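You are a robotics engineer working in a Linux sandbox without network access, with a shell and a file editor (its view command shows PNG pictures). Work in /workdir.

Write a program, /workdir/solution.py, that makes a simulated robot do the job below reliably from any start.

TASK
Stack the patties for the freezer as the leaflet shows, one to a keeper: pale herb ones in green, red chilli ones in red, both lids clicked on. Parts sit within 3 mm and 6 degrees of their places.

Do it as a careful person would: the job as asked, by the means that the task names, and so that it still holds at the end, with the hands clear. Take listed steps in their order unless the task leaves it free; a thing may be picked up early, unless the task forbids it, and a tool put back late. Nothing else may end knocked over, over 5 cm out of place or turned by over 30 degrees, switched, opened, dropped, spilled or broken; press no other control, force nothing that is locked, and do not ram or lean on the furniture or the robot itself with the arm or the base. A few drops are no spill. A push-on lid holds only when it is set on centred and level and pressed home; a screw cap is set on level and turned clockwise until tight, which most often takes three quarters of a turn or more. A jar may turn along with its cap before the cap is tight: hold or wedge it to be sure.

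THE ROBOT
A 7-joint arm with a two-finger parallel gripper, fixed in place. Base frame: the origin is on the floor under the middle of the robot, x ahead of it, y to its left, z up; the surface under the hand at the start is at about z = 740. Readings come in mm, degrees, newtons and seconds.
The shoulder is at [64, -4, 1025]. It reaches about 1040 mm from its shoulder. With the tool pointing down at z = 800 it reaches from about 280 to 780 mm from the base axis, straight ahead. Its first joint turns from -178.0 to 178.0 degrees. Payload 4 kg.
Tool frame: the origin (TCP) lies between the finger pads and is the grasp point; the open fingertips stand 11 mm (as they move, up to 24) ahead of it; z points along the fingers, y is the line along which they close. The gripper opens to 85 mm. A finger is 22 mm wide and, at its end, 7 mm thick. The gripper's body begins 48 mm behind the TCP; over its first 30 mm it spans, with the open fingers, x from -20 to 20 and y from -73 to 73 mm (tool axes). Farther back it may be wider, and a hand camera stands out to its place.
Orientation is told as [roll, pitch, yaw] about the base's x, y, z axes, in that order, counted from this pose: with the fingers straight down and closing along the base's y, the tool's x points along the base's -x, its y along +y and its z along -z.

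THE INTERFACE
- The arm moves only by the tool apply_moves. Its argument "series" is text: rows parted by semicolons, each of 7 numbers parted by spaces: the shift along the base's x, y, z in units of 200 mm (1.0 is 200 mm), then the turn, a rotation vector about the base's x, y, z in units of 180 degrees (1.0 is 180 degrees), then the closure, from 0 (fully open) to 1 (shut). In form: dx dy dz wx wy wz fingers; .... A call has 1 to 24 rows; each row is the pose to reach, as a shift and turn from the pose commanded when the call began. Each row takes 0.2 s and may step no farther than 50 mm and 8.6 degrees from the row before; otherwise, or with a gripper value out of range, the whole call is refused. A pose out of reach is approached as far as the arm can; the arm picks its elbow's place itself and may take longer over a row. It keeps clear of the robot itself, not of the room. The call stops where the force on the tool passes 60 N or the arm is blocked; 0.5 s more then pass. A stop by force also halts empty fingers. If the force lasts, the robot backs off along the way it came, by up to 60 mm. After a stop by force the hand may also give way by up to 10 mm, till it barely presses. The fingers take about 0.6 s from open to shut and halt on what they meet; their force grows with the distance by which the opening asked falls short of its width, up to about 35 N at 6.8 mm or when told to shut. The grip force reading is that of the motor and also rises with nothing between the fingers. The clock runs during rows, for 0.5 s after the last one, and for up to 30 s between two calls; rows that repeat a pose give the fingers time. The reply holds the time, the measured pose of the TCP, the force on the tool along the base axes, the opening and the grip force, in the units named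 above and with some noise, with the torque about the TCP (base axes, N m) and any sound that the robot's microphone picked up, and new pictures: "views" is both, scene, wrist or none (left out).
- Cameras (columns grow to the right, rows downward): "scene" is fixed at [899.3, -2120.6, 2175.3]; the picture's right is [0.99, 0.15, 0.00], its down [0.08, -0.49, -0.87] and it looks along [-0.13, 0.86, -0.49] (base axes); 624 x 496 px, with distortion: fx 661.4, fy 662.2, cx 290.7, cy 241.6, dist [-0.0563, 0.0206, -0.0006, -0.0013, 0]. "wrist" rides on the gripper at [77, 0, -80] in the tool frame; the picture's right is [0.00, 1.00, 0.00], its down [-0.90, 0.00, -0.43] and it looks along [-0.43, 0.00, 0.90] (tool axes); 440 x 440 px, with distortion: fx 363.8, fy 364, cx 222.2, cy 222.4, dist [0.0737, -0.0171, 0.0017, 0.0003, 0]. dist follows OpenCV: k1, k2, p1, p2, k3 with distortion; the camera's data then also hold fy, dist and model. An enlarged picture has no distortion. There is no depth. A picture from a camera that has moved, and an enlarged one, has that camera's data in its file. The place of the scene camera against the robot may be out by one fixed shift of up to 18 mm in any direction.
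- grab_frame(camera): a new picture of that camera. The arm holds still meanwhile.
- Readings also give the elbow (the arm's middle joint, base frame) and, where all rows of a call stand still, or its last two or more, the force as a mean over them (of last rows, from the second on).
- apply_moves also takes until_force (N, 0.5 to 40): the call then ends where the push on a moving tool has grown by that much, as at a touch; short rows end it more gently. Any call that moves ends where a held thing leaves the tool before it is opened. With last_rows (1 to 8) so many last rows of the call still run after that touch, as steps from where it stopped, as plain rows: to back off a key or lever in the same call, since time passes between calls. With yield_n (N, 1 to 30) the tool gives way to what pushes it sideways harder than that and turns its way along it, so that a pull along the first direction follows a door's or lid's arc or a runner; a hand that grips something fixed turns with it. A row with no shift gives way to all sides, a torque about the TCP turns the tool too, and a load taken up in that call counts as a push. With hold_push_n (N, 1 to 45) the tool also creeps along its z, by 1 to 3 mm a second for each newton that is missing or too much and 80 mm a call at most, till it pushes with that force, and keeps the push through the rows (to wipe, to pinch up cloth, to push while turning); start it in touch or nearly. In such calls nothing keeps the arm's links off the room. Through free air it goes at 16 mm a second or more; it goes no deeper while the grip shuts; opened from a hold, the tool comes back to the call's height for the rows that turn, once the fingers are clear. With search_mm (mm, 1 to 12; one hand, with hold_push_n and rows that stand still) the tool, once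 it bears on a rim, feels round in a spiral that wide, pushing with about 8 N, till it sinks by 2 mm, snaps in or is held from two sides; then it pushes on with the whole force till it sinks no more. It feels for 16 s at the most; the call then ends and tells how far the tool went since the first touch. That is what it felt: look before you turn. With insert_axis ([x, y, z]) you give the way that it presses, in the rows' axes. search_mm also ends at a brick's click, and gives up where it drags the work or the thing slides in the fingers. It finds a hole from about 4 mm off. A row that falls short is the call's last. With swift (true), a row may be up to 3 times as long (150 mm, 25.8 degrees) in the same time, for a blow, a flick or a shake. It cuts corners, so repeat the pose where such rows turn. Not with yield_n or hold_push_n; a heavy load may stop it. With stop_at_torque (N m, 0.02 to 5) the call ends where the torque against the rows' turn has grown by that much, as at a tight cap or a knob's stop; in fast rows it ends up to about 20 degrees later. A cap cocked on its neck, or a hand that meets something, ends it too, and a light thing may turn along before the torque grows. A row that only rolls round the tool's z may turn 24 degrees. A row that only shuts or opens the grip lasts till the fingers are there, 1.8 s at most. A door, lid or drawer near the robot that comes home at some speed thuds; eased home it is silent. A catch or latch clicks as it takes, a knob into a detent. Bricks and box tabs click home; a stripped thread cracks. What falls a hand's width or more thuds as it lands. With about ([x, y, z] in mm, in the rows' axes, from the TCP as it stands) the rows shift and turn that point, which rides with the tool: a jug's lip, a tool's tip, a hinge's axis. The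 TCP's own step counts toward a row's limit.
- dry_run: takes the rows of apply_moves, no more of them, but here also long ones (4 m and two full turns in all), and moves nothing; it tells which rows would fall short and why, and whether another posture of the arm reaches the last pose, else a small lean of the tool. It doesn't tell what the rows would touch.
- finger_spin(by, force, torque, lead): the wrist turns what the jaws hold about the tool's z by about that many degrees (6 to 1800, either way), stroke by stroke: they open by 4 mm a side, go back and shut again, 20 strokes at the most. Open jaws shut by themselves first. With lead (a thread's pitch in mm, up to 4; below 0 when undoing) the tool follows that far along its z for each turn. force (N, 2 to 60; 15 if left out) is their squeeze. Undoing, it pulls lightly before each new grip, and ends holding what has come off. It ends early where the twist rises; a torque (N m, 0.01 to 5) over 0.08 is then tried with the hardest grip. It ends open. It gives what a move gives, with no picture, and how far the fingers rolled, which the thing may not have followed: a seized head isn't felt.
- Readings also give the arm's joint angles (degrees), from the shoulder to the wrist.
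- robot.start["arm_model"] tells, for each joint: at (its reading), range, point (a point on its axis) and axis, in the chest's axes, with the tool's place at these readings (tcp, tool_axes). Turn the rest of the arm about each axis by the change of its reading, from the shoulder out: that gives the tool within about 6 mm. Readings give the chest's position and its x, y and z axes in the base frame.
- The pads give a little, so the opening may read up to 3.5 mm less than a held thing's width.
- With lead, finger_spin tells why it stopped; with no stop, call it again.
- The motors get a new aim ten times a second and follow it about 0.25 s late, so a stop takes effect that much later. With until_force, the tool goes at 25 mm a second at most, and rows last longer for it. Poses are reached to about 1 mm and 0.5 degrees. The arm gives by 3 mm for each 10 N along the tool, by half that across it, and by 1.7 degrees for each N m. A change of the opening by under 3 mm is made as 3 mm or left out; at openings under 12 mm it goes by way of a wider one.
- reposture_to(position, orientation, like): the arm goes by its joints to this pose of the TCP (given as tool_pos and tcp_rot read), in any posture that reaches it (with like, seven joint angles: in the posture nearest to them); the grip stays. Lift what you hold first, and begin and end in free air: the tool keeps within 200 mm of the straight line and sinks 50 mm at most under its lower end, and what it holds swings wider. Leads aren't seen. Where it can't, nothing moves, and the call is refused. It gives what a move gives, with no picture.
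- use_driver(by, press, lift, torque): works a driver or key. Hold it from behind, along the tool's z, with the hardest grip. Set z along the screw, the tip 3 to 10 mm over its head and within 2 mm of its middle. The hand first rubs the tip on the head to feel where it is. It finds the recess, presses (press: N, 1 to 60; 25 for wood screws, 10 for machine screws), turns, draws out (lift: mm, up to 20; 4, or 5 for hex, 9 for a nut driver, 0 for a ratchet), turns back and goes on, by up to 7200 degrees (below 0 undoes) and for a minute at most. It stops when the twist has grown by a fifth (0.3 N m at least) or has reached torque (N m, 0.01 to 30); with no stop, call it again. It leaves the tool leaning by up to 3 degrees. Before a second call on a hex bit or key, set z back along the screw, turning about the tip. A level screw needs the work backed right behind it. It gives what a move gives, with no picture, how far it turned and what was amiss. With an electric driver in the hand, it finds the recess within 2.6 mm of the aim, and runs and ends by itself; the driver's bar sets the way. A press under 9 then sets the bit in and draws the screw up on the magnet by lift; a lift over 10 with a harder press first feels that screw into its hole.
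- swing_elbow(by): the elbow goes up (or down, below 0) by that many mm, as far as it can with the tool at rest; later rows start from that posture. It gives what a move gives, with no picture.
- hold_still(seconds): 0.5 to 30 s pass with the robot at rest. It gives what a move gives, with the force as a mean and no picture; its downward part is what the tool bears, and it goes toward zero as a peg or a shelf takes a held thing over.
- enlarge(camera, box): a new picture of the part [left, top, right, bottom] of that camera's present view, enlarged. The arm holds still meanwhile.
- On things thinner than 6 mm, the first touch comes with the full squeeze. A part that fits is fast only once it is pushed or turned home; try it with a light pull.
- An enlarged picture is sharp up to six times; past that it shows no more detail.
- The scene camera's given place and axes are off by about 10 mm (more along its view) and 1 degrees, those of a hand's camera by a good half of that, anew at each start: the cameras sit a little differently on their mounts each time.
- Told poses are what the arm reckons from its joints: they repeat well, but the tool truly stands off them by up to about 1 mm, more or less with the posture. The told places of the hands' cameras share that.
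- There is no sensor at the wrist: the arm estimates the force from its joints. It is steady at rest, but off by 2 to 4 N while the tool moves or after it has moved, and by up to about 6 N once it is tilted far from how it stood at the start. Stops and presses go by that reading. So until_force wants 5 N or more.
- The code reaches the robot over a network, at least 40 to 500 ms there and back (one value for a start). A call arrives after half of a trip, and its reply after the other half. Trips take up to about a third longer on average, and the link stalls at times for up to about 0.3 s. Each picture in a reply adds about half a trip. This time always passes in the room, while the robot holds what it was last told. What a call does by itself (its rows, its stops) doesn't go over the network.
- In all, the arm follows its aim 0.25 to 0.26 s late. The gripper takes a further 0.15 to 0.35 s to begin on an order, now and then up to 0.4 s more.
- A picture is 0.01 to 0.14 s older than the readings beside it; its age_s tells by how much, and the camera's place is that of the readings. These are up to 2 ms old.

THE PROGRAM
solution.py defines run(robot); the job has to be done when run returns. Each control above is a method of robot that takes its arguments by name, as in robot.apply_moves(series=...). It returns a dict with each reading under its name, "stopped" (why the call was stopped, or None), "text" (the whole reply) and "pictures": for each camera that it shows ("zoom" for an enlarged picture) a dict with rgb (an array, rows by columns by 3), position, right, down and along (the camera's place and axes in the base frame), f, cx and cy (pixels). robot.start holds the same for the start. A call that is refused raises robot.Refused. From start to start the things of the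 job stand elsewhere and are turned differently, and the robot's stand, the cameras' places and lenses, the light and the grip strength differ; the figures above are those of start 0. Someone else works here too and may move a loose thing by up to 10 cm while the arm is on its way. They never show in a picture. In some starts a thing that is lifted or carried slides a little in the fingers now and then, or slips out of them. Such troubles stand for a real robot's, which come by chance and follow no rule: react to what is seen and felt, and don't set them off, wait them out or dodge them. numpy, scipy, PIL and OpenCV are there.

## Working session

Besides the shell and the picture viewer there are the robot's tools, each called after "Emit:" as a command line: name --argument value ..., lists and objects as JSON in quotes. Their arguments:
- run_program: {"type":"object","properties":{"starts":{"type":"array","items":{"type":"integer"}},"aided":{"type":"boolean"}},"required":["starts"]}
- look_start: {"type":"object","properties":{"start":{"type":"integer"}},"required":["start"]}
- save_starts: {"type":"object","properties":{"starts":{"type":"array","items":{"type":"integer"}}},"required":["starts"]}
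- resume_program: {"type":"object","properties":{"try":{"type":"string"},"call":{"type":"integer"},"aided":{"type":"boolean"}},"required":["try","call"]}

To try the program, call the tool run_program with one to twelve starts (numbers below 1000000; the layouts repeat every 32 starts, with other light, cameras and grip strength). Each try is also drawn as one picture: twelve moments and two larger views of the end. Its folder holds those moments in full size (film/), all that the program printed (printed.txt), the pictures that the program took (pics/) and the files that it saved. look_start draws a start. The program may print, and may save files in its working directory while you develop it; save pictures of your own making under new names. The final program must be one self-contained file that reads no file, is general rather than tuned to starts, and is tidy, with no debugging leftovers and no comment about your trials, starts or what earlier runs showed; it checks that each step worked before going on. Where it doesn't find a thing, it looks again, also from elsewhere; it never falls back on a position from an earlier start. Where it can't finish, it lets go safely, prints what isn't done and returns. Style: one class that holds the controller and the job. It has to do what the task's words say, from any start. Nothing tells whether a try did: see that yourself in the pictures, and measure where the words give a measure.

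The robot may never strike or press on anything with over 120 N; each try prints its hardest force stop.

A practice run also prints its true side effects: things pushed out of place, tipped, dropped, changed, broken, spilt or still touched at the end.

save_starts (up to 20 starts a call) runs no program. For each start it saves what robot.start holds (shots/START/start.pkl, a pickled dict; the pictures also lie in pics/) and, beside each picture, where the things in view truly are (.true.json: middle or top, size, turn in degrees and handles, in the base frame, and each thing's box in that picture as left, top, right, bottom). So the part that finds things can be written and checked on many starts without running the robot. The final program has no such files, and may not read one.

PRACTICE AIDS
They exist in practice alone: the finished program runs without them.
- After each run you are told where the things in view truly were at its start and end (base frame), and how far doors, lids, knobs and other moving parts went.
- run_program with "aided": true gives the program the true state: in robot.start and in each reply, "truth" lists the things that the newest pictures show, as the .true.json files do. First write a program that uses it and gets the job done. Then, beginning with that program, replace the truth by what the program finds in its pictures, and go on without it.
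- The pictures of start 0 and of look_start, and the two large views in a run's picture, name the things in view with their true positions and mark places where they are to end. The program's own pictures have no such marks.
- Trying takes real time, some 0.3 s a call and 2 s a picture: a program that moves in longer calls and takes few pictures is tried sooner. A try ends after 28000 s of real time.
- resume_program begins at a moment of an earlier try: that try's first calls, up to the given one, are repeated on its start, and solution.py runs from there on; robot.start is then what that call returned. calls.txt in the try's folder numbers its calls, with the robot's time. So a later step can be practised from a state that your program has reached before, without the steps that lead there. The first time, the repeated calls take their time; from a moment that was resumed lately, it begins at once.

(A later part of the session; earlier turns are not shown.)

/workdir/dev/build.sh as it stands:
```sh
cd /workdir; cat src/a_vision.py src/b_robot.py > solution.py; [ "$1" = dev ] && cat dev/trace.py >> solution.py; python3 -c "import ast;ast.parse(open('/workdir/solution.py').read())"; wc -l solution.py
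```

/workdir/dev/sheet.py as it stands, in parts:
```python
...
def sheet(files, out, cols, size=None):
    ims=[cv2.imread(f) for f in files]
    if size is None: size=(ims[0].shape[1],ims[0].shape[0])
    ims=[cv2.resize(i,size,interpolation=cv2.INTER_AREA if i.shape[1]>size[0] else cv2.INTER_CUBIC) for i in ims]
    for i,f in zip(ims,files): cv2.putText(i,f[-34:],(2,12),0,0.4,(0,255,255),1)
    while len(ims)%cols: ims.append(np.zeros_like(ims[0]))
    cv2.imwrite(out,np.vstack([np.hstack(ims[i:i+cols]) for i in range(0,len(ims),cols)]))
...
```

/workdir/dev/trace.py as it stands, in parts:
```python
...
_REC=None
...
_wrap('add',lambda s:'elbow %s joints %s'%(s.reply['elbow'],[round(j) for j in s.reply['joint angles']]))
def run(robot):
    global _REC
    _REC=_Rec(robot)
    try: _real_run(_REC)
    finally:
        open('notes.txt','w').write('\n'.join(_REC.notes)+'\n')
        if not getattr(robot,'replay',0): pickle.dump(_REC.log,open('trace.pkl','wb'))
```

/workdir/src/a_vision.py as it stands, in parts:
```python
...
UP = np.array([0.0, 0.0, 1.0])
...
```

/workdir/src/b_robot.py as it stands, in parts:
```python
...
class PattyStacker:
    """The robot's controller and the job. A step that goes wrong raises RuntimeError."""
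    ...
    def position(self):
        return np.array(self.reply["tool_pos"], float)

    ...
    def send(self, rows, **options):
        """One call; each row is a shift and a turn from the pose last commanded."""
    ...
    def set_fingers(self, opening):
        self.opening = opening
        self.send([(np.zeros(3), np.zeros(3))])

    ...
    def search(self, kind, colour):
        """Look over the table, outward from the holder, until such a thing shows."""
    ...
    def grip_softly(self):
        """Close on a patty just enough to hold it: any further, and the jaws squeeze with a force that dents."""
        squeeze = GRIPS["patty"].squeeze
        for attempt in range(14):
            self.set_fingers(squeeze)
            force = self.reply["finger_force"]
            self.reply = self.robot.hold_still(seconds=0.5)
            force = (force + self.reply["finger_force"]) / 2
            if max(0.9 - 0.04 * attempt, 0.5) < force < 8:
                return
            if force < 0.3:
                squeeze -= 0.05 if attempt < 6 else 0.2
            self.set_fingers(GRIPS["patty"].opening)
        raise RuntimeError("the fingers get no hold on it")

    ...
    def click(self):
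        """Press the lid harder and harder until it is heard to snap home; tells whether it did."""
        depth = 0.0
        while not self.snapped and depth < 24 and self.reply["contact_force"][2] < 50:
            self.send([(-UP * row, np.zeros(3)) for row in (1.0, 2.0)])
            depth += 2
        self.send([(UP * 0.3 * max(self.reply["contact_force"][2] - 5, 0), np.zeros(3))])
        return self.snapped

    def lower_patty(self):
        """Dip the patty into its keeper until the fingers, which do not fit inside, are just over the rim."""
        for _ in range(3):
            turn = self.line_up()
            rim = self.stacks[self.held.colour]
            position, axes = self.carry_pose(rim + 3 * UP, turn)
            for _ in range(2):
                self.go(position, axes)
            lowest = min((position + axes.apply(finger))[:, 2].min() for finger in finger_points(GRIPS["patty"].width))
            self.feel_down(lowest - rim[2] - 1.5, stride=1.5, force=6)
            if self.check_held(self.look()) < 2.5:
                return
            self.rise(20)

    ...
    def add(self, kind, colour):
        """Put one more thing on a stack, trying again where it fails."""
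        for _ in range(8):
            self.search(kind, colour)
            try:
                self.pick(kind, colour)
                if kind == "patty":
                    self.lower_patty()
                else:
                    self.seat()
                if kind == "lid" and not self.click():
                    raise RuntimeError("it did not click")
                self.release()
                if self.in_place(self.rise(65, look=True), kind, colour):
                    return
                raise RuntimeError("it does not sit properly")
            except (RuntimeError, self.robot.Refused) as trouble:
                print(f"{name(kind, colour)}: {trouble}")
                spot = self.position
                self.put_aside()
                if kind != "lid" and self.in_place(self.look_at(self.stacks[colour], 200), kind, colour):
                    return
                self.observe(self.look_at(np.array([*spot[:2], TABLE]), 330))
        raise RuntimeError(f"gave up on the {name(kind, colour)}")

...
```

```bash
cd /workdir && for s in 1 2 3; do echo == $s; grep -B3 -E "RAISED|EVENT|False" runs/024_start$s/notes.txt | grep -v -E "^--|plan_deliv|sight_rim" | cut -c1-170 | head -36; done
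```

```text
== 1
  19 t   87 plan_grasp (<green keeper [571.6, 445.8, 776.1] tilt0 m1.00 s1.00>) -> (0,0) 
  20 t   91 sight (<>,<green keeper [572.3, 446.4, 776.3] tilt0 m1.00 s1.00>,40) -> 0.90 
  21 t   93 sight (<>,<green keeper [572.3, 446.7, 776.1] tilt0 m1.00 s1.00>,25) -> 0.25 
  26 t  101 check_held RAISED RuntimeError('it is no longer held properly')
  30 t  108 put_aside () -> None 
  31 t  111 in_place (<>,keeper,green) -> False 
  33 t  118 plan_grasp (<green keeper [571.7, 445.3, 776.1] tilt0 m1.00 s1.00>) -> (0,0) 
  34 t  122 sight (<>,<green keeper [572.2, 445.8, 776.3] tilt0 m1.00 s1.00>,40) -> 0.67 
  35 t  123 sight (<>,<green keeper [572.2, 445.7, 776.2] tilt0 m1.00 s1.00>,25) -> 0.05 
  40 t  132 check_held RAISED RuntimeError('it is no longer held properly')
  44 t  139 put_aside () -> None 
  45 t  142 in_place (<>,keeper,green) -> False 
  91 t  245 check_held (<>) -> 0.49 w49.7 f0.9 err [2.9, 0.8, 0.3] tilt 0/0
  95 t  251 check_held (<>) -> 0.98 w49.7 f0.8 err [2.0, 0.0, 0.4] tilt 0/0
  97 t  254 in_place (<>,patty,green) -> False 
 239 t  577 check_held (<>) -> 0.34 w58.9 f24.4 err [9.0, 3.1, 6.3] tilt 0/8
 240 t  580 check_held (<>) -> 1.47 w58.9 f24.1 err [10.9, 3.9, 5.2] tilt 5/8
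 244 t  586 check_held RAISED RuntimeError('it is no longer held properly')
 244 t  586 seat RAISED RuntimeError('it is no longer held properly')
 249 t  598 put_aside () -> None 
 250 t  602 in_place (<>,keeper,green) -> False 
 363 t  850 check_held (<>) -> 0.00 w21.2 f41.6 err [2.3, 0.9, 0.7] tilt 0/0
 367 t  857 check_held (<>) -> 0.00 w21.2 f41.1 err [1.7, 0.3, 1.3] tilt 0/0
 367 t  857 seat () -> None depth -3.7
 373 t  864 EVENT None ['heard: snap'] [488.9, 334.5, 876.7] [-2.9, -2.7, 19.3]
 374 t  865 click () -> True 
 378 t  872 put_aside () -> None 
 413 t 1018 add RAISED RuntimeError('none was found')
== 2
 160 t  384 check_held (<>) -> 1.74 w58.8 f19.6 err [1.6, 1.6, 1.3] tilt 3/0
 161 t  386 check_held (<>) -> 1.16 w58.8 f18.9 err [1.4, 1.0, 1.3] tilt 1/3
 165 t  394 check_held RAISED RuntimeError('it is no longer held properly')
 165 t  394 seat RAISED RuntimeError('it is no longer held properly')
 169 t  403 put_aside () -> None 
 170 t  407 in_place (<>,keeper,green) -> False 
 253 t  602 check_held (<>) -> 0.00 w21.6 f28.2 err [0.4, -0.8, 0.7] tilt 0/0
 257 t  610 check_held (<>) -> 0.00 w21.6 f29.2 err [-0.5, -0.3, 0.9] tilt 0/0
 257 t  610 seat () -> None depth -4.1
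 262 t  616 EVENT None ['heard: snap'] [439.0, 396.6, 877.1] [-2.3, -3.8, 16.1]
 263 t  617 click () -> True 
 267 t  624 put_aside () -> None 
 302 t  773 add RAISED RuntimeError('none was found')
== 3
  64 t  178 check_held (<>) -> 0.49 w49.9 f1.3 err [-0.1, 2.1, -0.0] tilt 0/0
  68 t  185 check_held (<>) -> 0.28 w49.9 f1.6 err [-0.2, 2.0, -0.4] tilt 0/0
  70 t  188 in_place (<>,patty,green) -> False 
 102 t  242 check_held (<>) -> 0.16 w49.7 f1.1 err [0.5, 2.3, 0.2] tilt 0/0
 106 t  248 check_held (<>) -> 0.26 w49.7 f0.9 err [0.9, 3.1, -0.1] tilt 0/0
 108 t  251 in_place (<>,patty,red) -> False 
 197 t  443 sight (<>,<red keeper [383.2, -374.4, 776.3] tilt0 m0.97 s1.00>,25) -> 0.53 
 202 t  452 check_held (<>) -> 0.28 w59.1 f19.3 err [1.7, 2.1, 0.3] tilt 0/0
 203 t  454 EVENT stopped in row 8: the held thing left the tool; the commanded pose is now the measured one [] [438.5, -225.5, 846.4] [1.1, -1.0, 1.4]
 203 t  454 seat RAISED RuntimeError('it slipped out of the fingers')
 205 t  457 put_aside () -> None 
 206 t  460 in_place (<>,keeper,red) -> False 
 247 t  621 plan_grasp (<red keeper [422.2, -257.4, 776.0] tilt0 m0.77 s1.00>) -> (0,0) 
 248 t  625 sight (<>,<red keeper [422.2, -257.4, 776.0] tilt0 m0.77 s1.00>,40) -> None 
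 250 t  628 put_aside () -> None 
 251 t  631 in_place (<>,keeper,red) -> False 
 271 t  700 plan_grasp (<red keeper [422.1, -257.0, 776.0] tilt0 m0.81 s1.00>) -> (0,0) 
 272 t  704 sight (<>,<red keeper [422.1, -257.0, 776.0] tilt0 m0.81 s1.00>,40) -> None 
 274 t  707 put_aside () -> None 
 275 t  710 in_place (<>,keeper,red) -> False 
 295 t  780 plan_grasp (<red keeper [421.9, -256.6, 776.0] tilt0 m0.79 s1.00>) -> (0,0) 
 296 t  784 sight (<>,<red keeper [421.9, -256.6, 776.0] tilt0 m0.79 s1.00>,40) -> None 
 298 t  786 put_aside () -> None 
 299 t  790 in_place (<>,keeper,red) -> False 
 319 t  859 plan_grasp (<red keeper [422.2, -257.1, 776.0] tilt0 m0.82 s1.00>) -> (0,0) 
 320 t  863 sight (<>,<red keeper [422.2, -257.1, 776.0] tilt0 m0.82 s1.00>,40) -> None 
 322 t  866 put_aside () -> None 
 323 t  869 in_place (<>,keeper,red) -> False 
 343 t  936 plan_grasp (<red keeper [422.3, -257.2, 776.0] tilt0 m0.81 s1.00>) -> (0,0) 
 344 t  940 sight (<>,<red keeper [422.3, -257.2, 776.0] tilt0 m0.81 s1.00>,40) -> None 
 346 t  944 put_aside () -> None 
 347 t  947 in_place (<>,keeper,red) -> False 
 367 t 1015 plan_grasp (<red keeper [422.3, -257.1, 776.0] tilt0 m0.84 s1.00>) -> (0,0) 
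 368 t 1018 sight (<>,<red keeper [422.3, -257.1, 776.0] tilt0 m0.84 s1.00>,40) -> None 
 370 t 1021 put_aside () -> None 
 371 t 1025 in_place (<>,keeper,red) -> False 
```

```bash
cd /workdir && sed -i "s/        if not getattr(robot,'replay',0): pickle.dump/        pickle.dump/" dev/trace.py && cat > dev/pp.py <<'E'
"""pp.py run from to: sheet of pictures by ordinal range of file numbers"""
import sys,glob,subprocess
run,a,b=sys.argv[1],int(sys.argv[2]),int(sys.argv[3]); cols=sys.argv[4] if len(sys.argv)>4 else '4'
f=[x for x in sorted(glob.glob('/workdir/runs/%s/pics/*_wrist.png'%run),key=lambda x:int(x.split('/')[-1].split('_')[0])) if a<=int(x.split('/')[-1].split('_')[0])<=b]
print([x.split('/')[-1][:-10] for x in f])
subprocess.run(['python3','/workdir/dev/sheet.py','/tmp/s.png',cols]+[x.replace('/workdir/','') for x in f],cwd='/workdir')
E
cat dev/sheet.py; for s in 0 1; do ls runs/024_start$s/pics | grep wrist.png | cut -d_ -f1 | tr '\n' ' '; echo; done; head -30 runs/024_start1/calls.txt | tr '\n' ';'
```

```text
import cv2, numpy as np, sys
def sheet(files, out, cols, size=None):
    ims=[cv2.imread(f) for f in files]
    if size is None: size=(ims[0].shape[1],ims[0].shape[0])
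    ims=[cv2.resize(i,size,interpolation=cv2.INTER_AREA if i.shape[1]>size[0] else cv2.INTER_CUBIC) for i in ims]
    for i,f in zip(ims,files): cv2.putText(i,f[-34:],(2,12),0,0.4,(0,255,255),1)
    while len(ims)%cols: ims.append(np.zeros_like(ims[0]))
    cv2.imwrite(out,np.vstack([np.hstack(ims[i:i+cols]) for i in range(0,len(ims),cols)]))
if __name__=='__main__':
    sheet(sys.argv[3:],sys.argv[1],int(sys.argv[2]))
000 005 006 008 009 011 012 014 015 017 018 020 021 023 024 030 031 032 034 039 041 042 044 045 050 052 053 054 059 062 063 064 066 071 073 074 075 080 082 083 085 086 092 093 094 095 097 098 099 104 106 107 109 110 114 116 117 118 123 125 126 127 128 133 134 135 136 141 143 144 146 147 152 153 156 157 161 163 164 166 167 172 173 176 177 181 183 184 186 187 191 192 194 196 200 202 204 205 207 211 212 214 215 220 222 223 224 225 238 239 240 241 243 292 293 294 295 296 346 347 348 349 350 352 353 354 403 404 405 406 408 456 457 458 459 461 463 464 465 466 467 515 516 518 519 520 568 569 570 571 572 621 622 
000 005 006 008 009 011 012 014 015 017 018 020 021 023 024 026 027 029 030 036 037 043 045 046 048 049 054 055 062 063 064 066 067 072 073 074 075 080 083 084 085 086 091 092 093 095 099 102 103 104 105 107 108 114 115 116 117 122 124 127 128 130 131 136 137 139 140 144 146 148 149 150 154 156 157 158 162 164 166 167 168 172 173 175 176 180 182 183 185 186 191 192 193 194 196 197 198 199 200 201 202 204 205 209 211 212 213 215 220 221 222 223 227 230 232 233 234 238 239 242 243 244 245 246 250 253 254 258 260 261 262 263 264 266 267 268 269 270 271 272 273 274 279 281 282 286 292 294 295 296 297 298 299 303 304 307 308 312 314 315 319 321 322 327 329 331 332 333 337 338 340 341 346 348 349 350 351 356 357 358 359 364 366 367 368 369 371 372 373 375 376 377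 379 381 382 384 385 386 391 392 394 395 399 401 403 404 405 409 410 411 412 416 425 429 430 431 432 434 436 438 439 442 444 447 449 450 451 452 455 457 458 460 462 465 
1 1.7 s apply_moves;2 8.1 s reposture_to;3 9.1 s apply_moves;4 11.7 s apply_moves;5 14.9 s apply_moves;6 18.4 s apply_moves;7 21.8 s apply_moves;8 25.1 s apply_moves;9 28.0 s apply_moves;10 31.0 s apply_moves;11 38.0 s apply_moves;12 42.8 s apply_moves;13 47.5 s apply_moves;14 51.3 s apply_moves;15 55.9 s apply_moves;16 60.7 s apply_moves;17 65.5 s apply_moves;18 69.3 s apply_moves;19 87.4 s apply_moves;20 91.3 s apply_moves;21 92.9 s apply_moves;22 94.3 s apply_moves;23 96.7 s apply_moves;24 98.2 s apply_moves;25 99.6 s apply_moves;26 101.1 s apply_moves;27 103.0 s apply_moves;28 105.0 s apply_moves;29 106.4 s apply_moves;30 107.8 s apply_moves;
```

```bash
cd /workdir && python3 dev/sheet.py /tmp/s.png 4 runs/024_start0/pics/{223,224,225,243}_wrist.png runs/024_start1/pics/{027,029,030,036,037,043}_wrist.png runs/024_start1/pics/{127,128}_wrist.png
```

```text
(no output)
```

View /tmp/s.png

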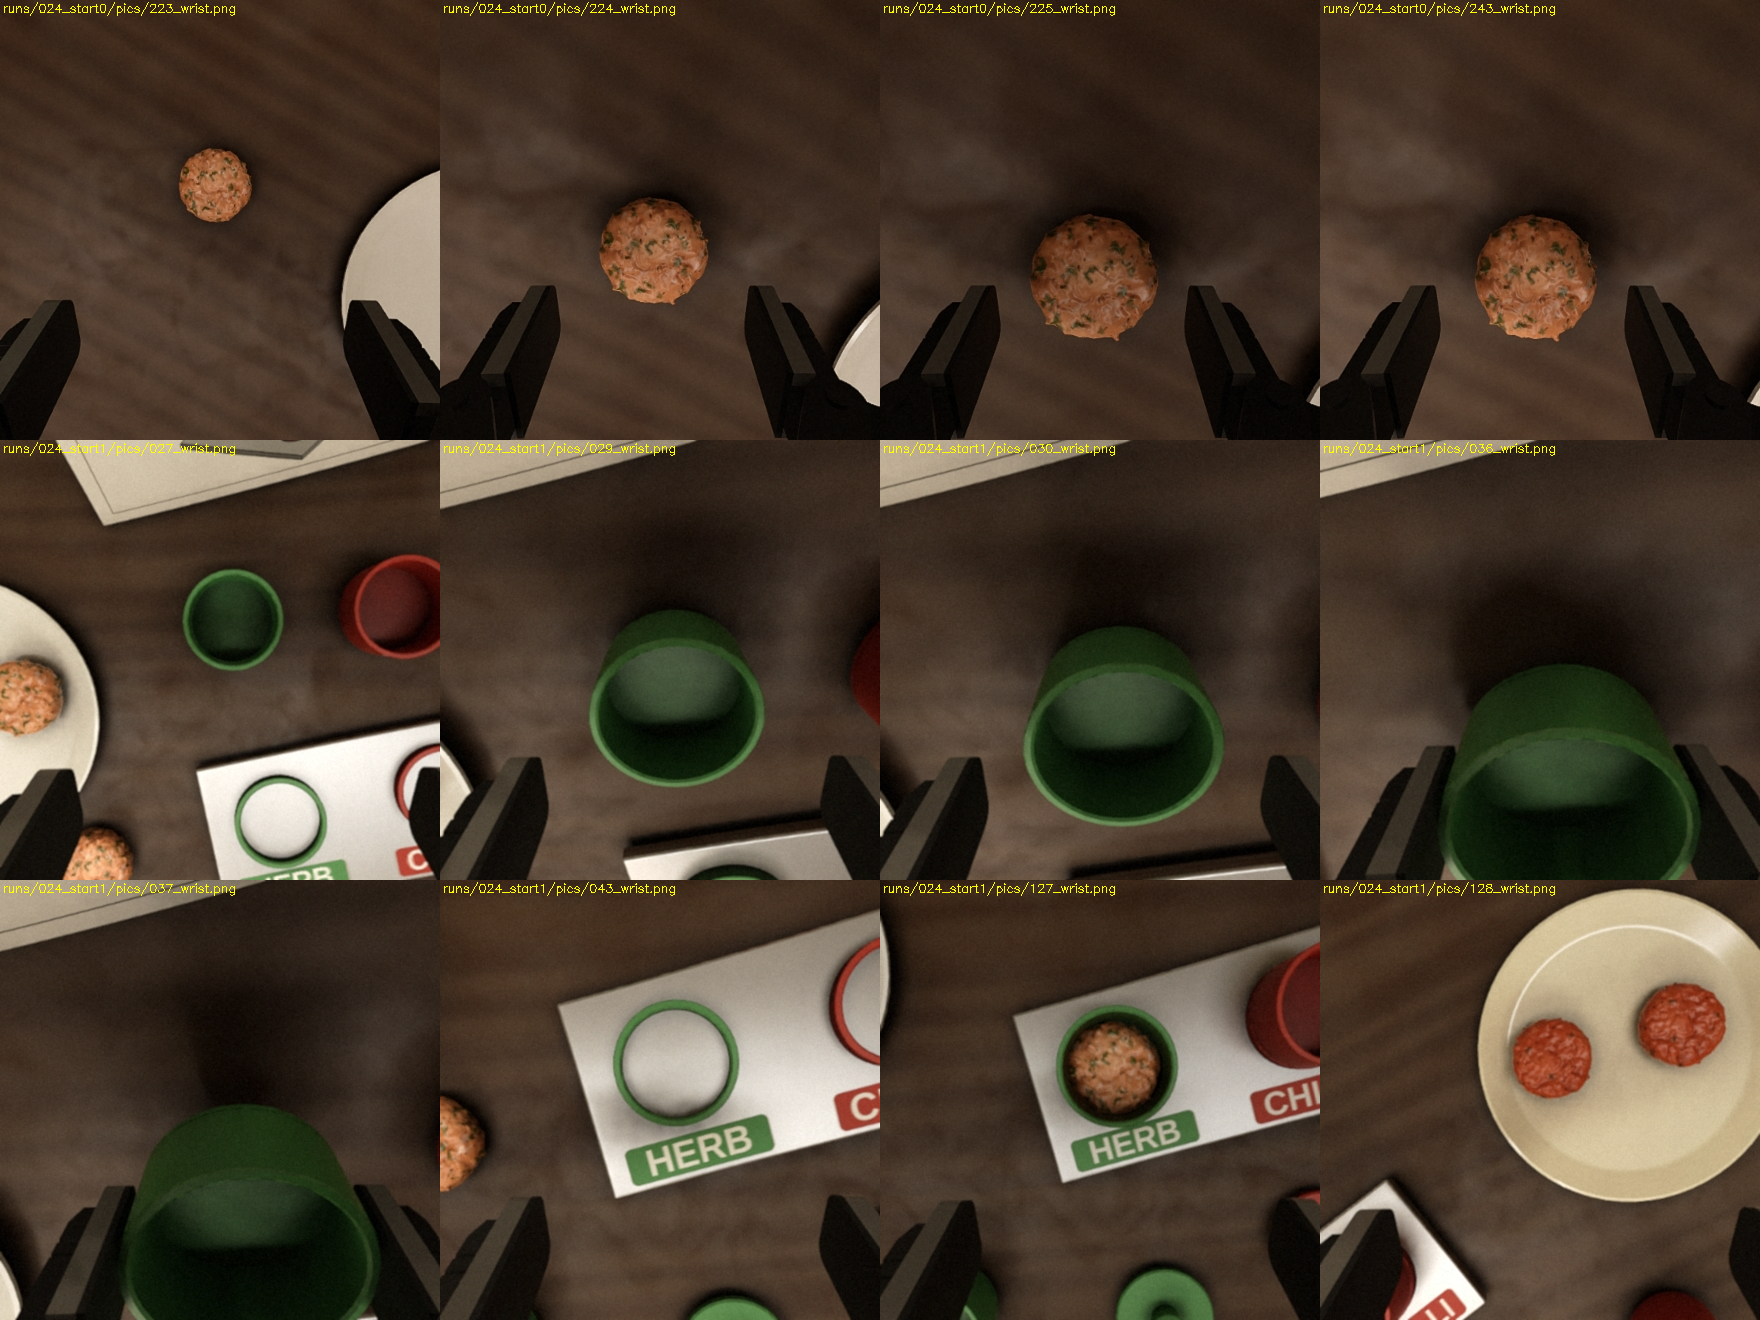

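```bash
cd /workdir && python3 - <<'E'
p='src/b_robot.py'; s=open(p).read()
a=s.index('        depth = 0.0\n        while not self.snapped'); b=s.index('    def lower_patty')
s=s[:a]+'''        start, depth = self.position[2], 0.0
        while not self.snapped and depth < 40 and self.reply["contact_force"][2] < 50:
            self.send([(-UP * row, np.zeros(3)) for row in (1.0, 2.0)])
            depth += 2
        self.send([(UP * (depth - (start - self.position[2])), np.zeros(3))])
        return self.snapped

'''+s[b:]
s=s.replace('''        for attempt in range(14):
            self.set_fingers(squeeze)''','''        for attempt in range(30):
            self.set_fingers(squeeze)''')
s=s.replace('''            if force < 0.3:
                squeeze -= 0.05 if attempt < 6 else 0.2
''','''            if force < 0.3 and attempt > 7:
                squeeze -= 0.25
''')
s=s.replace('''        for _ in range(8):
            self.search(kind, colour)
            try:''','''        for _ in range(4):
            self.search(kind, colour)
            try:''')
open(p,'w').write(s)
E
cat > dev/load.py <<'E'
import pickle, glob, sys, cv2, numpy as np
def load(run):
    """trace with pictures attached"""
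    log=pickle.load(open('/workdir/runs/%s/trace.pkl'%run,'rb'))
    f=sorted(glob.glob('/workdir/runs/%s/pics/*_wrist.png'%run),key=lambda x:int(x.split('/')[-1].split('_')[0]))
    rs=[r for _,_,r in log if 'wrist' in (r.get('pictures') or {})]
    if len(f)==len(rs)-1: f=[None]+f
    assert len(f)==len(rs),(len(f),len(rs))
    for r,x in zip(rs,f): r['pictures']['wrist']['file']=x
    return log
def pic(r):
    p=dict(r['pictures']['wrist']); p['rgb']=cv2.imread(p['file'])[...,::-1].copy(); return p
if __name__=='__main__':
    import subprocess
    log=load(sys.argv[1]); fs=[]
    for a in sys.argv[3:]:
        lo,hi=(a.split('-')*2)[:2] if '-' not in a else a.split('-')
        fs+=[(i,log[i][2]['pictures']['wrist']['file']) for i in range(int(lo),min(int(hi)+1,len(log))) if 'wrist' in (log[i][2].get('pictures') or {})]
    ims=[]
    for i,f in fs:
        im=cv2.imread(f); cv2.putText(im,str(i),(2,14),0,0.5,(0,255,255),1); ims.append(cv2.resize(im,(330,330),interpolation=cv2.INTER_AREA))
    c=int(sys.argv[2])
    while len(ims)%c: ims.append(np.zeros_like(ims[0]))
    cv2.imwrite('/tmp/s.png',np.vstack([np.hstack(ims[i:i+c]) for i in range(0,len(ims),c)]))
E
python3 - <<'E'
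p='/workdir/dev/trace.py'; s=open(p).read()
s=s.replace("def run(robot):\n    global _REC","""_ch=PattyStacker.check_held
def _ch2(self,*a,**k):
    h=self.held; _REC.log[-1][2]['held']=dict(kind=h.kind,colour=h.colour,top=h.top.copy(),axis=h.axis.copy(),mount=self.mount,gains=self.gains,stacks=dict(self.stacks))
    return _ch(self,*a,**k)
PattyStacker.check_held=_ch2
def run(robot):
    global _REC""")
open(p,'w').write(s)
E
sh dev/build.sh dev
```

```text
1014 solution.py
```

Emit:
run_program --starts '[1,2,6,7,8,9,10,11]' --aided true

```text
start 1: the program ran to its end; ended at 740 s after 292 calls; force stops 0; side effects: none; picture: runs/025_start1/film.png
truly, at the start (base frame, mm): keeper holder middle [529.0, 294.0, 749.0], turned -37.0 degrees; green keeper middle [308.0, 323.0, 758.0], turned -121.0 degrees; herb patty middle [282.0, 418.0, 749.0], turned 49.0 degrees; green keeper middle [571.0, 446.0, 758.0], turned 35.0 degrees; herb patty middle [442.0, 518.0, 754.0], turned -156.0 degrees; green keeper middle [154.0, 545.0, 758.0], turned -178.0 degrees; herb patty middle [380.0, 407.0, 749.0], turned 163.0 degrees; red keeper middle [590.0, 63.0, 758.0], turned -16.0 degrees; chilli patty middle [928.0, 235.0, 749.0], turned -72.0 degrees; red keeper middle [642.0, 373.0, 758.0], turned -136.0 degrees; chilli patty middle [786.0, 119.0, 754.0], turned -130.0 degrees; red keeper middle [749.0, -89.0, 758.0], turned 110.0 degrees; chilli patty middle [746.0, 189.0, 754.0], turned -95.0 degrees; green lid middle [385.0, 213.0, 752.0], turned 136.0 degrees; red lid middle [483.0, 169.0, 752.0], turned 27.0 degrees; patty plate middle [400.0, 543.0, 747.0], turned 134.0 degrees
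truly, at the end (base frame, mm): keeper holder middle [529.0, 294.0, 749.0], turned -37.0 degrees; green keeper middle [488.0, 332.0, 800.0], turned -131.0 degrees; herb patty middle [282.0, 418.0, 749.0], turned 49.0 degrees; green keeper middle [488.0, 332.0, 770.0], turned 32.0 degrees; herb patty middle [489.0, 331.0, 800.0], turned -171.0 degrees; green keeper middle [247.0, 481.0, 758.0], turned 169.0 degrees; red keeper middle [577.0, 268.0, 800.0], turned 4.0 degrees; chilli patty middle [928.0, 235.0, 749.0], turned -72.0 degrees; red keeper middle [577.0, 267.0, 770.0], turned -141.0 degrees; chilli patty middle [575.0, 269.0, 801.0], turned -106.0 degrees; red keeper middle [749.0, -89.0, 758.0], turned 110.0 degrees; green lid middle [385.0, 213.0, 752.0], turned 136.0 degrees; red lid middle [483.0, 169.0, 752.0], turned 27.0 degrees
green keeper: the arm fell short of its aim
green keeper: it is no longer held properly
green keeper: the stack's rim was not found
green keeper: the stack's rim was not found
Stopped: gave up on the green keeper. Not stacked: green keeper, herb patty, green lid, red keeper, chilli patty, red lid.

start 2: the program ran to its end; ended at 590 s after 243 calls; force stops 0; side effects: none; picture: runs/025_start2/film.png
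truly, at the start (base frame, mm): keeper holder middle [470.0, 351.0, 749.0], turned -48.0 degrees; green keeper middle [233.0, 305.0, 758.0], turned 111.0 degrees; herb patty middle [122.0, 504.0, 749.0], turned -54.0 degrees; green keeper middle [205.0, 407.0, 758.0], turned 127.0 degrees; herb patty middle [339.0, 499.0, 754.0], turned -155.0 degrees; green keeper middle [128.0, 348.0, 758.0], turned -135.0 degrees; herb patty middle [410.0, 691.0, 749.0], turned 87.0 degrees; red keeper middle [425.0, 111.0, 758.0], turned -89.0 degrees; chilli patty middle [504.0, 164.0, 749.0], turned 46.0 degrees; red keeper middle [539.0, 19.0, 758.0], turned -9.0 degrees; chilli patty middle [798.0, 210.0, 749.0], turned 112.0 degrees; chilli patty middle [745.0, -13.0, 749.0], turned 161.0 degrees; green lid middle [393.0, 239.0, 752.0], turned -124.0 degrees; red lid middle [289.0, 184.0, 752.0], turned 154.0 degrees; patty plate middle [297.0, 523.0, 747.0], turned 135.0 degrees
truly, at the end (base frame, mm): keeper holder middle [470.0, 351.0, 749.0], turned -48.0 degrees; green keeper middle [438.0, 396.0, 770.0], turned 96.0 degrees; herb patty middle [122.0, 504.0, 749.0], turned -54.0 degrees; green keeper middle [437.0, 395.0, 800.0], turned 104.0 degrees; green keeper middle [132.0, 345.0, 758.0], turned -137.0 degrees; herb patty middle [436.0, 396.0, 800.0], turned 108.0 degrees; red keeper middle [513.0, 314.0, 770.0], turned -70.0 degrees; red keeper middle [513.0, 313.0, 800.0], turned 24.0 degrees; chilli patty middle [511.0, 314.0, 801.0], turned 139.0 degrees; chilli patty middle [745.0, -13.0, 749.0], turned 161.0 degrees; green lid middle [393.0, 239.0, 752.0], turned -124.0 degrees; red lid middle [289.0, 184.0, 752.0], turned 154.0 degrees; patty plate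 middle [297.0, 523.0, 747.0], turned 135.0 degrees; leaflet middle [700.0, 485.0, 873.0], turned -41.0 degrees
chilli patty: it does not sit properly
herb patty: it slipped out of the fingers
green keeper: it is no longer held properly
green keeper: it slipped out of the fingers
green keeper: it is no longer held properly
green keeper: it is no longer held properly
Stopped: gave up on the green keeper. Not stacked: green keeper, herb patty, green lid, red keeper, chilli patty, red lid.

start 6: the program ran to its end; ended at 936 s after 358 calls; force stops 0; side effects: none; picture: runs/025_start6/film.png
truly, at the start (base frame, mm): keeper holder middle [566.0, 326.0, 749.0], turned -46.0 degrees; green keeper middle [368.0, 314.0, 758.0], turned 138.0 degrees; herb patty middle [269.0, 654.0, 749.0], turned -128.0 degrees; green keeper middle [284.0, 349.0, 758.0], turned -140.0 degrees; herb patty middle [467.0, 510.0, 754.0], turned -155.0 degrees; green keeper middle [263.0, 491.0, 758.0], turned -37.0 degrees; herb patty middle [618.0, 448.0, 749.0], turned 137.0 degrees; red keeper middle [732.0, 254.0, 758.0], turned 37.0 degrees; red keeper middle [612.0, 108.0, 758.0], turned 69.0 degrees; chilli patty middle [875.0, 238.0, 749.0], turned 41.0 degrees; red keeper middle [804.0, -116.0, 758.0], turned 71.0 degrees; chilli patty middle [708.0, -28.0, 749.0], turned -138.0 degrees; green lid middle [459.0, 266.0, 752.0], turned -169.0 degrees; red lid middle [663.0, 201.0, 752.0], turned 123.0 degrees; patty plate middle [424.0, 535.0, 747.0], turned 135.0 degrees
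truly, at the end (base frame, mm): keeper holder middle [566.0, 326.0, 749.0], turned -46.0 degrees; green keeper middle [533.0, 371.0, 770.0], turned 132.0 degrees; green keeper middle [533.0, 370.0, 800.0], turned -158.0 degrees; green keeper middle [532.0, 370.0, 830.0], turned -64.0 degrees; red keeper middle [611.0, 292.0, 770.0], turned 42.0 degrees; red keeper middle [611.0, 293.0, 800.0], turned 87.0 degrees; red keeper middle [612.0, 293.0, 830.0], turned 108.0 degrees; green lid middle [532.0, 370.0, 854.0], turned -131.0 degrees; red lid middle [612.0, 293.0, 854.0], turned 166.0 degrees
green lid: it does not go into the rim
red lid: it does not sit properly
Stopped: none was found. Not stacked: red lid.

start 7: the program ran to its end; ended at 825 s after 399 calls; force stops 0; side effects: none; picture: runs/025_start7/film.png
truly, at the start (base frame, mm): keeper holder middle [596.0, 242.0, 749.0], turned -45.0 degrees; green keeper middle [403.0, 262.0, 758.0], turned 135.0 degrees; herb patty middle [413.0, 424.0, 754.0], turned -179.0 degrees; green keeper middle [333.0, 321.0, 758.0], turned 127.0 degrees; herb patty middle [450.0, 512.0, 754.0], turned -175.0 degrees; green keeper middle [348.0, 191.0, 758.0], turned -62.0 degrees; herb patty middle [607.0, 385.0, 749.0], turned -157.0 degrees; red keeper middle [712.0, 296.0, 758.0], turned 172.0 degrees; red keeper middle [654.0, 8.0, 758.0], turned -122.0 degrees; chilli patty middle [912.0, -16.0, 749.0], turned 55.0 degrees; red keeper middle [702.0, -132.0, 758.0], turned -145.0 degrees; chilli patty middle [770.0, -85.0, 749.0], turned 149.0 degrees; green lid middle [490.0, 135.0, 752.0], turned 149.0 degrees; red lid middle [586.0, 90.0, 752.0], turned 45.0 degrees; patty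 plate middle [806.0, 85.0, 747.0], turned 135.0 degrees
truly, at the end (base frame, mm): keeper holder middle [596.0, 242.0, 749.0], turned -45.0 degrees; green keeper middle [562.0, 286.0, 770.0], turned 128.0 degrees; green keeper middle [563.0, 286.0, 800.0], turned 107.0 degrees; herb patty middle [564.0, 286.0, 831.0], turned 161.0 degrees; green keeper middle [564.0, 286.0, 830.0], turned -67.0 degrees; red keeper middle [640.0, 208.0, 770.0], turned 167.0 degrees; chilli patty middle [641.0, 206.0, 831.0], turned -2.0 degrees; red keeper middle [639.0, 208.0, 800.0], turned -104.0 degrees; red keeper middle [640.0, 208.0, 830.0], turned -114.0 degrees; green lid middle [486.0, 135.0, 752.0], turned 150.0 degrees; red lid middle [586.0, 90.0, 752.0], turned 45.0 degrees
green lid: the stack's rim was not found
green lid: the stack's rim was not found
green lid: the stack's rim was not found
green lid: the stack's rim was not found
Stopped: gave up on the green lid. Not stacked: green lid, red lid.

start 8: the program ran to its end; ended at 826 s after 362 calls; force stops 0; side effects: none; picture: runs/025_start8/film.png
truly, at the start (base frame, mm): keeper holder middle [593.0, 288.0, 749.0], turned -51.0 degrees; green keeper middle [378.0, 257.0, 758.0], turned 128.0 degrees; herb patty middle [391.0, 551.0, 754.0], turned 160.0 degrees; green keeper middle [328.0, 335.0, 758.0], turned -121.0 degrees; herb patty middle [548.0, 473.0, 749.0], turned -151.0 degrees; green keeper middle [203.0, 408.0, 758.0], turned -35.0 degrees; herb patty middle [257.0, 463.0, 749.0], turned 45.0 degrees; red keeper middle [627.0, 20.0, 758.0], turned 41.0 degrees; chilli patty middle [500.0, 76.0, 749.0], turned 168.0 degrees; red keeper middle [664.0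, -111.0, 758.0], turned -42.0 degrees; chilli patty middle [919.0, 147.0, 749.0], turned 35.0 degrees; red keeper middle [715.0, -41.0, 758.0], turned 131.0 degrees; chilli patty middle [927.0, 38.0, 749.0], turned 99.0 degrees; green lid middle [475.0, 221.0, 752.0], turned 86.0 degrees; red lid middle [582.0, 131.0, 752.0], turned -133.0 degrees
truly, at the end (base frame, mm): keeper holder middle [593.0, 288.0, 749.0], turned -51.0 degrees; green keeper middle [564.0, 336.0, 770.0], turned 122.0 degrees; green keeper middle [565.0, 335.0, 800.0], turned -138.0 degrees; green keeper middle [565.0, 335.0, 830.0], turned -70.0 degrees; red keeper middle [634.0, 250.0, 770.0], turned 62.0 degrees; red keeper middle [635.0, 249.0, 830.0], turned -8.0 degrees; red keeper middle [635.0, 249.0, 800.0], turned 159.0 degrees; green lid middle [565.0, 335.0, 854.0], turned 92.0 degrees; red lid middle [635.0, 249.0, 854.0], turned -124.0 degrees
herb patty: it does not sit properly
chilli patty: it does not sit properly
red lid: it does not sit properly
Stopped: none was found. Not stacked: red lid.

start 9: the program ran to its end; ended at 659 s after 316 calls; force stops 0; side effects: none; picture: runs/025_start9/film.png
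truly, at the start (base frame, mm): keeper holder middle [458.0, 347.0, 749.0], turned -43.0 degrees; green keeper middle [567.0, 410.0, 758.0], turned 9.0 degrees; herb patty middle [322.0, 441.0, 749.0], turned -34.0 degrees; green keeper middle [507.0, 489.0, 758.0], turned 145.0 degrees; herb patty middle [324.0, 620.0, 754.0], turned 119.0 degrees; green keeper middle [314.0, 299.0, 758.0], turned -95.0 degrees; herb patty middle [109.0, 638.0, 749.0], turned 125.0 degrees; red keeper middle [403.0, 222.0, 758.0], turned 93.0 degrees; chilli patty middle [648.0, -15.0, 749.0], turned -103.0 degrees; red keeper middle [570.0, 119.0, 758.0], turned 137.0 degrees; chilli patty middle [825.0, 197.0, 749.0], turned 65.0 degrees; red keeper middle [467.0, 103.0, 758.0], turned 40.0 degrees; chilli patty middle [612.0, 214.0, 754.0], turned -118.0 degrees; green lid middle [146.0, 468.0, 752.0], turned -12.0 degrees; red lid middle [233.0, 403.0, 752.0], turned 171.0 degrees; patty plate middle [305.0, 588.0, 747.0], turned 141.0 degrees
truly, at the end (base frame, mm): keeper holder middle [458.0, 347.0, 749.0], turned -43.0 degrees; green keeper middle [423.0, 391.0, 830.0], turned 17.0 degrees; green keeper middle [423.0, 390.0, 770.0], turned 145.0 degrees; green keeper middle [423.0, 391.0, 800.0], turned -98.0 degrees; red keeper middle [504.0, 315.0, 770.0], turned 94.0 degrees; chilli patty middle [648.0, -15.0, 749.0], turned -103.0 degrees; red keeper middle [504.0, 314.0, 800.0], turned 158.0 degrees; red keeper middle [504.0, 313.0, 830.0], turned 62.0 degrees; green lid middle [423.0, 391.0, 854.0], turned -45.0 degrees; red lid middle [504.0, 313.0, 854.0], turned 139.0 degrees
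chilli patty: it slipped out of the fingers
red lid: it does not sit properly
Stopped: none was found. Not stacked: red lid.

start 10: the program ran to its end; ended at 1156 s after 507 calls; force stops 0; side effects: none; picture: runs/025_start10/film.png
truly, at the start (base frame, mm): keeper holder middle [469.0, -177.0, 749.0], turned -88.0 degrees; green keeper middle [385.0, -12.0, 758.0], turned 84.0 degrees; herb patty middle [371.0, 251.0, 749.0], turned 3.0 degrees; green keeper middle [328.0, 78.0, 758.0], turned -57.0 degrees; herb patty middle [611.0, 139.0, 756.0], turned -52.0 degrees; green keeper middle [294.0, -21.0, 758.0], turned 0.0 degrees; herb patty middle [592.0, -19.0, 749.0], turned -72.0 degrees; red keeper middle [331.0, -297.0, 758.0], turned 16.0 degrees; chilli patty middle [614.0, -125.0, 749.0], turned -93.0 degrees; red keeper middle [365.0, -398.0, 758.0], turned 73.0 degrees; chilli patty middle [468.0, -578.0, 749.0], turned 21.0 degrees; chilli patty middle [485.0, -417.0, 754.0], turned -63.0 degrees; green lid middle [333.0, -99.0, 752.0], turned 86.0 degrees; red lid middle [320.0, -186.0, 752.0], turned -64.0 degrees; leaflet middle [814.0, -130.0, 873.0], turned -83.0 degrees; patty plate middle [521.0, -398.0, 747.0], turned 88.0 degrees
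truly, at the end (base frame, mm): keeper holder middle [469.0, -177.0, 749.0], turned -88.0 degrees; green keeper middle [475.0, -122.0, 770.0], turned 70.0 degrees; green keeper middle [476.0, -122.0, 830.0], turned -93.0 degrees; green keeper middle [476.0, -121.0, 800.0], turned 21.0 degrees; red keeper middle [478.0, -232.0, 770.0], turned 34.0 degrees; red keeper middle [478.0, -233.0, 800.0], turned 95.0 degrees; red keeper middle [478.0, -234.0, 830.0], turned -8.0 degrees; green lid middle [476.0, -122.0, 854.0], turned 123.0 degrees; red lid middle [478.0, -234.0, 854.0], turned -57.0 degrees; patty plate middle [521.0, -398.0, 747.0], turned 88.0 degrees; leaflet middle [814.0, -130.0, 873.0], turned -83.0 degrees
green keeper: it is not between the fingers
green lid: it does not go into the rim
red lid: it does not go into the rim
red lid: it does not go into the rim
red lid: it does not go into the rim
Both stacks are filled and closed.

start 11: the program ran to its end; ended at 794 s after 335 calls; force stops 0; side effects: none; picture: runs/025_start11/film.png
truly, at the start (base frame, mm): keeper holder middle [565.0, 304.0, 749.0], turned -44.0 degrees; green keeper middle [350.0, 326.0, 758.0], turned -84.0 degrees; herb patty middle [242.0, 644.0, 749.0], turned 35.0 degrees; green keeper middle [285.0, 423.0, 758.0], turned 141.0 degrees; herb patty middle [318.0, 687.0, 749.0], turned -49.0 degrees; green keeper middle [233.0, 513.0, 758.0], turned 130.0 degrees; herb patty middle [117.0, 544.0, 749.0], turned 155.0 degrees; red keeper middle [733.0, -56.0, 758.0], turned -110.0 degrees; chilli patty middle [600.0, 429.0, 749.0], turned -150.0 degrees; red keeper middle [671.0, 41.0, 758.0], turned 38.0 degrees; chilli patty middle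 [878.0, 279.0, 749.0], turned -172.0 degrees; red keeper middle [929.0, 70.0, 758.0], turned 85.0 degrees; chilli patty middle [544.0, 123.0, 749.0], turned 162.0 degrees; green lid middle [429.0, 263.0, 752.0], turned -32.0 degrees; red lid middle [454.0, 171.0, 752.0], turned -45.0 degrees; patty plate middle [403.0, 559.0, 747.0], turned 135.0 degrees
truly, at the end (base frame, mm): keeper holder middle [565.0, 304.0, 749.0], turned -44.0 degrees; green keeper middle [531.0, 348.0, 770.0], turned -95.0 degrees; green keeper middle [532.0, 348.0, 800.0], turned 115.0 degrees; green keeper middle [532.0, 347.0, 830.0], turned 95.0 degrees; red keeper middle [610.0, 272.0, 800.0], turned -79.0 degrees; red keeper middle [609.0, 271.0, 770.0], turned 61.0 degrees; red keeper middle [610.0, 272.0, 830.0], turned 107.0 degrees; green lid middle [532.0, 347.0, 854.0], turned 3.0 degrees; red lid middle [610.0, 272.0, 854.0], turned -42.0 degrees
chilli patty: it does not sit properly
red lid: it does not sit properly
Stopped: none was found. Not stacked: red lid.
```

```bash
cd /workdir && for s in 1 2 6 7 8 9 10 11; do echo == $s; grep -E "RAISED|EVENT|False|rim.*None" runs/025_start$s/notes.txt | grep -v -E "snap|seat RAISED" | cut -c1-150 | sed 's/RuntimeError//; s/the commanded pose is now the measured one//' | head -12; done; python3 - <<'E'
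import sys; sys.path.insert(0,'dev')
from load import *
log=load('025_start1')
for k,kw,r in log:
    if r.get('truth') and 'held' in r: print([t for t in r['truth'] if 'keeper' in t['name']][:2]); break
E
```

```text
== 1
 129 t  315 sight_rim (<>,green,50) -> None 
 132 t  325 sight_rim (<>,green,50) -> None 
 134 t  332 sight_rim (<>,red,130) -> None 
 135 t  335 sight_rim (<>,green,50) -> None 
 137 t  342 sight_rim (<>,red,130) -> None 
 180 t  432 sight_rim (<>,green,50) -> None 
 189 t  457 in_place (<>,keeper,green) -> False 
 202 t  491 check_held RAISED ('it is no longer held properly')
 207 t  503 in_place (<>,keeper,green) -> False 
 219 t  535 sight_rim (<>,green,50) -> None 
 222 t  545 sight_rim (<>,green,50) -> None 
 225 t  556 sight_rim (<>,green,50) -> None 
== 2
  80 t  208 in_place (<>,patty,red) -> False 
 125 t  309 EVENT stopped in row 10: the held thing left the tool;  [] [421.9, 546.1, 829.5] [0.4, 0.0, -0.1
 128 t  316 in_place (<>,patty,green) -> False 
 182 t  434 check_held RAISED ('it is no longer held properly')
 187 t  448 in_place (<>,keeper,green) -> False 
 198 t  477 EVENT stopped in row 3: the held thing left the tool;  [] [126.4, 345.3, 800.0] [0.7, 0.0, 1.3]
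 201 t  484 in_place (<>,keeper,green) -> False 
 212 t  513 check_held RAISED ('it is no longer held properly')
 217 t  526 in_place (<>,keeper,green) -> False 
 234 t  568 check_held RAISED ('it is no longer held properly')
 239 t  582 in_place (<>,keeper,green) -> False 
 240 t  584 add RAISED ('gave up on the green keeper')
== 6
 159 t  410 sight_rim (<>,green,50) -> None 
 318 t  770 in_place (<>,lid,red) -> False 
 355 t  931 add RAISED ('none was found')
== 7
 208 t  392 sight_rim (<>,green,50) -> None 
 209 t  396 sight_rim (<>,green,130) -> None 
 210 t  398 sight_rim (<>,red,130) -> None 
 283 t  534 sight_rim (<>,green,50) -> None 
 284 t  537 sight_rim (<>,green,130) -> None 
 285 t  540 sight_rim (<>,red,130) -> None 
 286 t  543 sight_rim (<>,green,50) -> None 
 287 t  546 sight_rim (<>,green,130) -> None 
 288 t  549 sight_rim (<>,red,130) -> None 
 289 t  552 sight_rim (<>,green,50) -> None 
 290 t  555 sight_rim (<>,green,130) -> None 
 291 t  558 sight_rim (<>,red,130) -> None 
== 8
  63 t  162 in_place (<>,patty,green) -> False 
  83 t  199 in_place (<>,patty,red) -> False 
  95 t  224 sight_rim (<>,green,50) -> None 
 131 t  302 sight_rim (<>,green,50) -> None 
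 132 t  306 sight_rim (<>,green,130) -> None 
 133 t  308 sight_rim (<>,red,130) -> None 
 188 t  423 sight_rim (<>,green,50) -> None 
 190 t  429 sight_rim (<>,red,130) -> None 
 215 t  481 sight_rim (<>,red,50) -> None 
 216 t  484 sight_rim (<>,green,130) -> None 
 322 t  676 in_place (<>,lid,red) -> False 
 359 t  821 add RAISED ('none was found')
== 9
  73 t  166 EVENT stopped in row 1: the held thing left the tool;  [] [613.1, 213.5, 775.6] [-0.4, -0.8, -0.
  73 t  166 grip_softly RAISED ('it slipped out of the fingers')
 276 t  518 in_place (<>,lid,red) -> False 
 313 t  655 add RAISED ('none was found')
== 10
 192 t  478 in_place (<>,keeper,green) -> False 
== 11
  82 t  210 in_place (<>,patty,red) -> False 
 295 t  640 in_place (<>,lid,red) -> False 
 332 t  789 add RAISED ('none was found')
[{'name': 'keeper holder', 'centre': [529.0, 294.0, 749.0], 'size': [210.0, 105.0, 18.0], 'yaw': -37.0, 'tilt': 0, 'foot_top_z': [740.0, 758.0]}, {'name': 'green keeper', 'centre': [308.0, 323.0, 758.0], 'size': [60.0, 60.0, 36.0], 'yaw': -121.0, 'tilt': 0, 'foot_top_z': [740.0, 776.0]}]
```

```bash
cd /workdir && cat > dev/mix.py <<'E'
"""mix.py cols run:call ..."""
import sys; sys.path.insert(0,'/workdir/dev')
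from load import *
ims=[];L={}
for a in sys.argv[2:]:
    run,c=a.split(':'); log=L.setdefault(run,None) or load(run); L[run]=log
    for i in c.split(','):
        i=int(i)
        while 'wrist' not in (log[i][2].get('pictures') or {}): i+=1
        im=cv2.imread(log[i][2]['pictures']['wrist']['file']); im=cv2.resize(im,(330,330),interpolation=cv2.INTER_AREA); cv2.putText(im,'%s:%d'%(run,i),(2,14),0,0.45,(0,255,255),1); ims.append(im)
c=int(sys.argv[1])
while len(ims)%c: ims.append(np.zeros_like(ims[0]))
cv2.imwrite('/tmp/s.png',np.vstack([np.hstack(ims[i:i+c]) for i in range(0,len(ims),c)]))
E
python3 dev/mix.py 5 025_start1:129,134,202 025_start2:80,182,197,212 025_start6:318 025_start7:208,209,210 025_start8:63,95 025_start9:76,276; python3 - <<'E'
import sys; sys.path.insert(0,'/workdir/dev')
from load import *
log=load('025_start9')
for i in range(62,75): k,kw,r=log[i]; print(i,k,(kw.get('series') or '')[-9:],r['grip_width'],r['finger_force'],r['tool_pos'],r['tcp_rot'])
E
```

```text
62 apply_moves  0.418824 50.0 0.9 [423.2, 389.1, 820.2] [0.0, -0.3, -132.7]
63 apply_moves  0.418824 50.0 1.0 [423.0, 389.0, 819.8] [0.0, 0.2, -133.2]
64 apply_moves  0.418824 50.0 1.3 [423.4, 389.4, 809.7] [0.0, 0.2, -133.2]
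65 apply_moves  0.418824 50.0 1.1 [423.5, 389.5, 810.0] [0.0, 0.2, -133.2]
66 apply_moves  0.258824 62.9 0.1 [423.6, 389.6, 810.1] [0.0, 0.2, -133.2]
67 apply_moves  0.258824 62.9 0.0 [423.2, 389.4, 875.6] [0.0, 0.2, -133.2]
68 apply_moves  0.000000 84.7 0.1 [568.6, 194.8, 901.7] [0.2, 19.8, -158.8]
69 apply_moves  0.258824 62.9 0.2 [612.0, 212.7, 819.9] [0.0, 0.1, -158.9]
70 apply_moves  0.258824 62.9 0.0 [612.1, 213.5, 793.8] [0.0, 0.1, -158.9]
71 apply_moves  0.258824 62.9 0.0 [612.8, 212.8, 794.1] [0.0, 0.1, -158.9]
72 apply_moves  0.258824 62.9 0.1 [612.9, 213.5, 775.5] [0.0, 0.1, -158.9]
73 apply_moves  0.418824 52.1 0.1 [613.1, 213.5, 775.6] [0.1, 0.1, -158.9]
74 apply_moves  0.222353 65.9 0.1 [613.1, 213.5, 775.6] [0.1, 0.1, -158.9]
```

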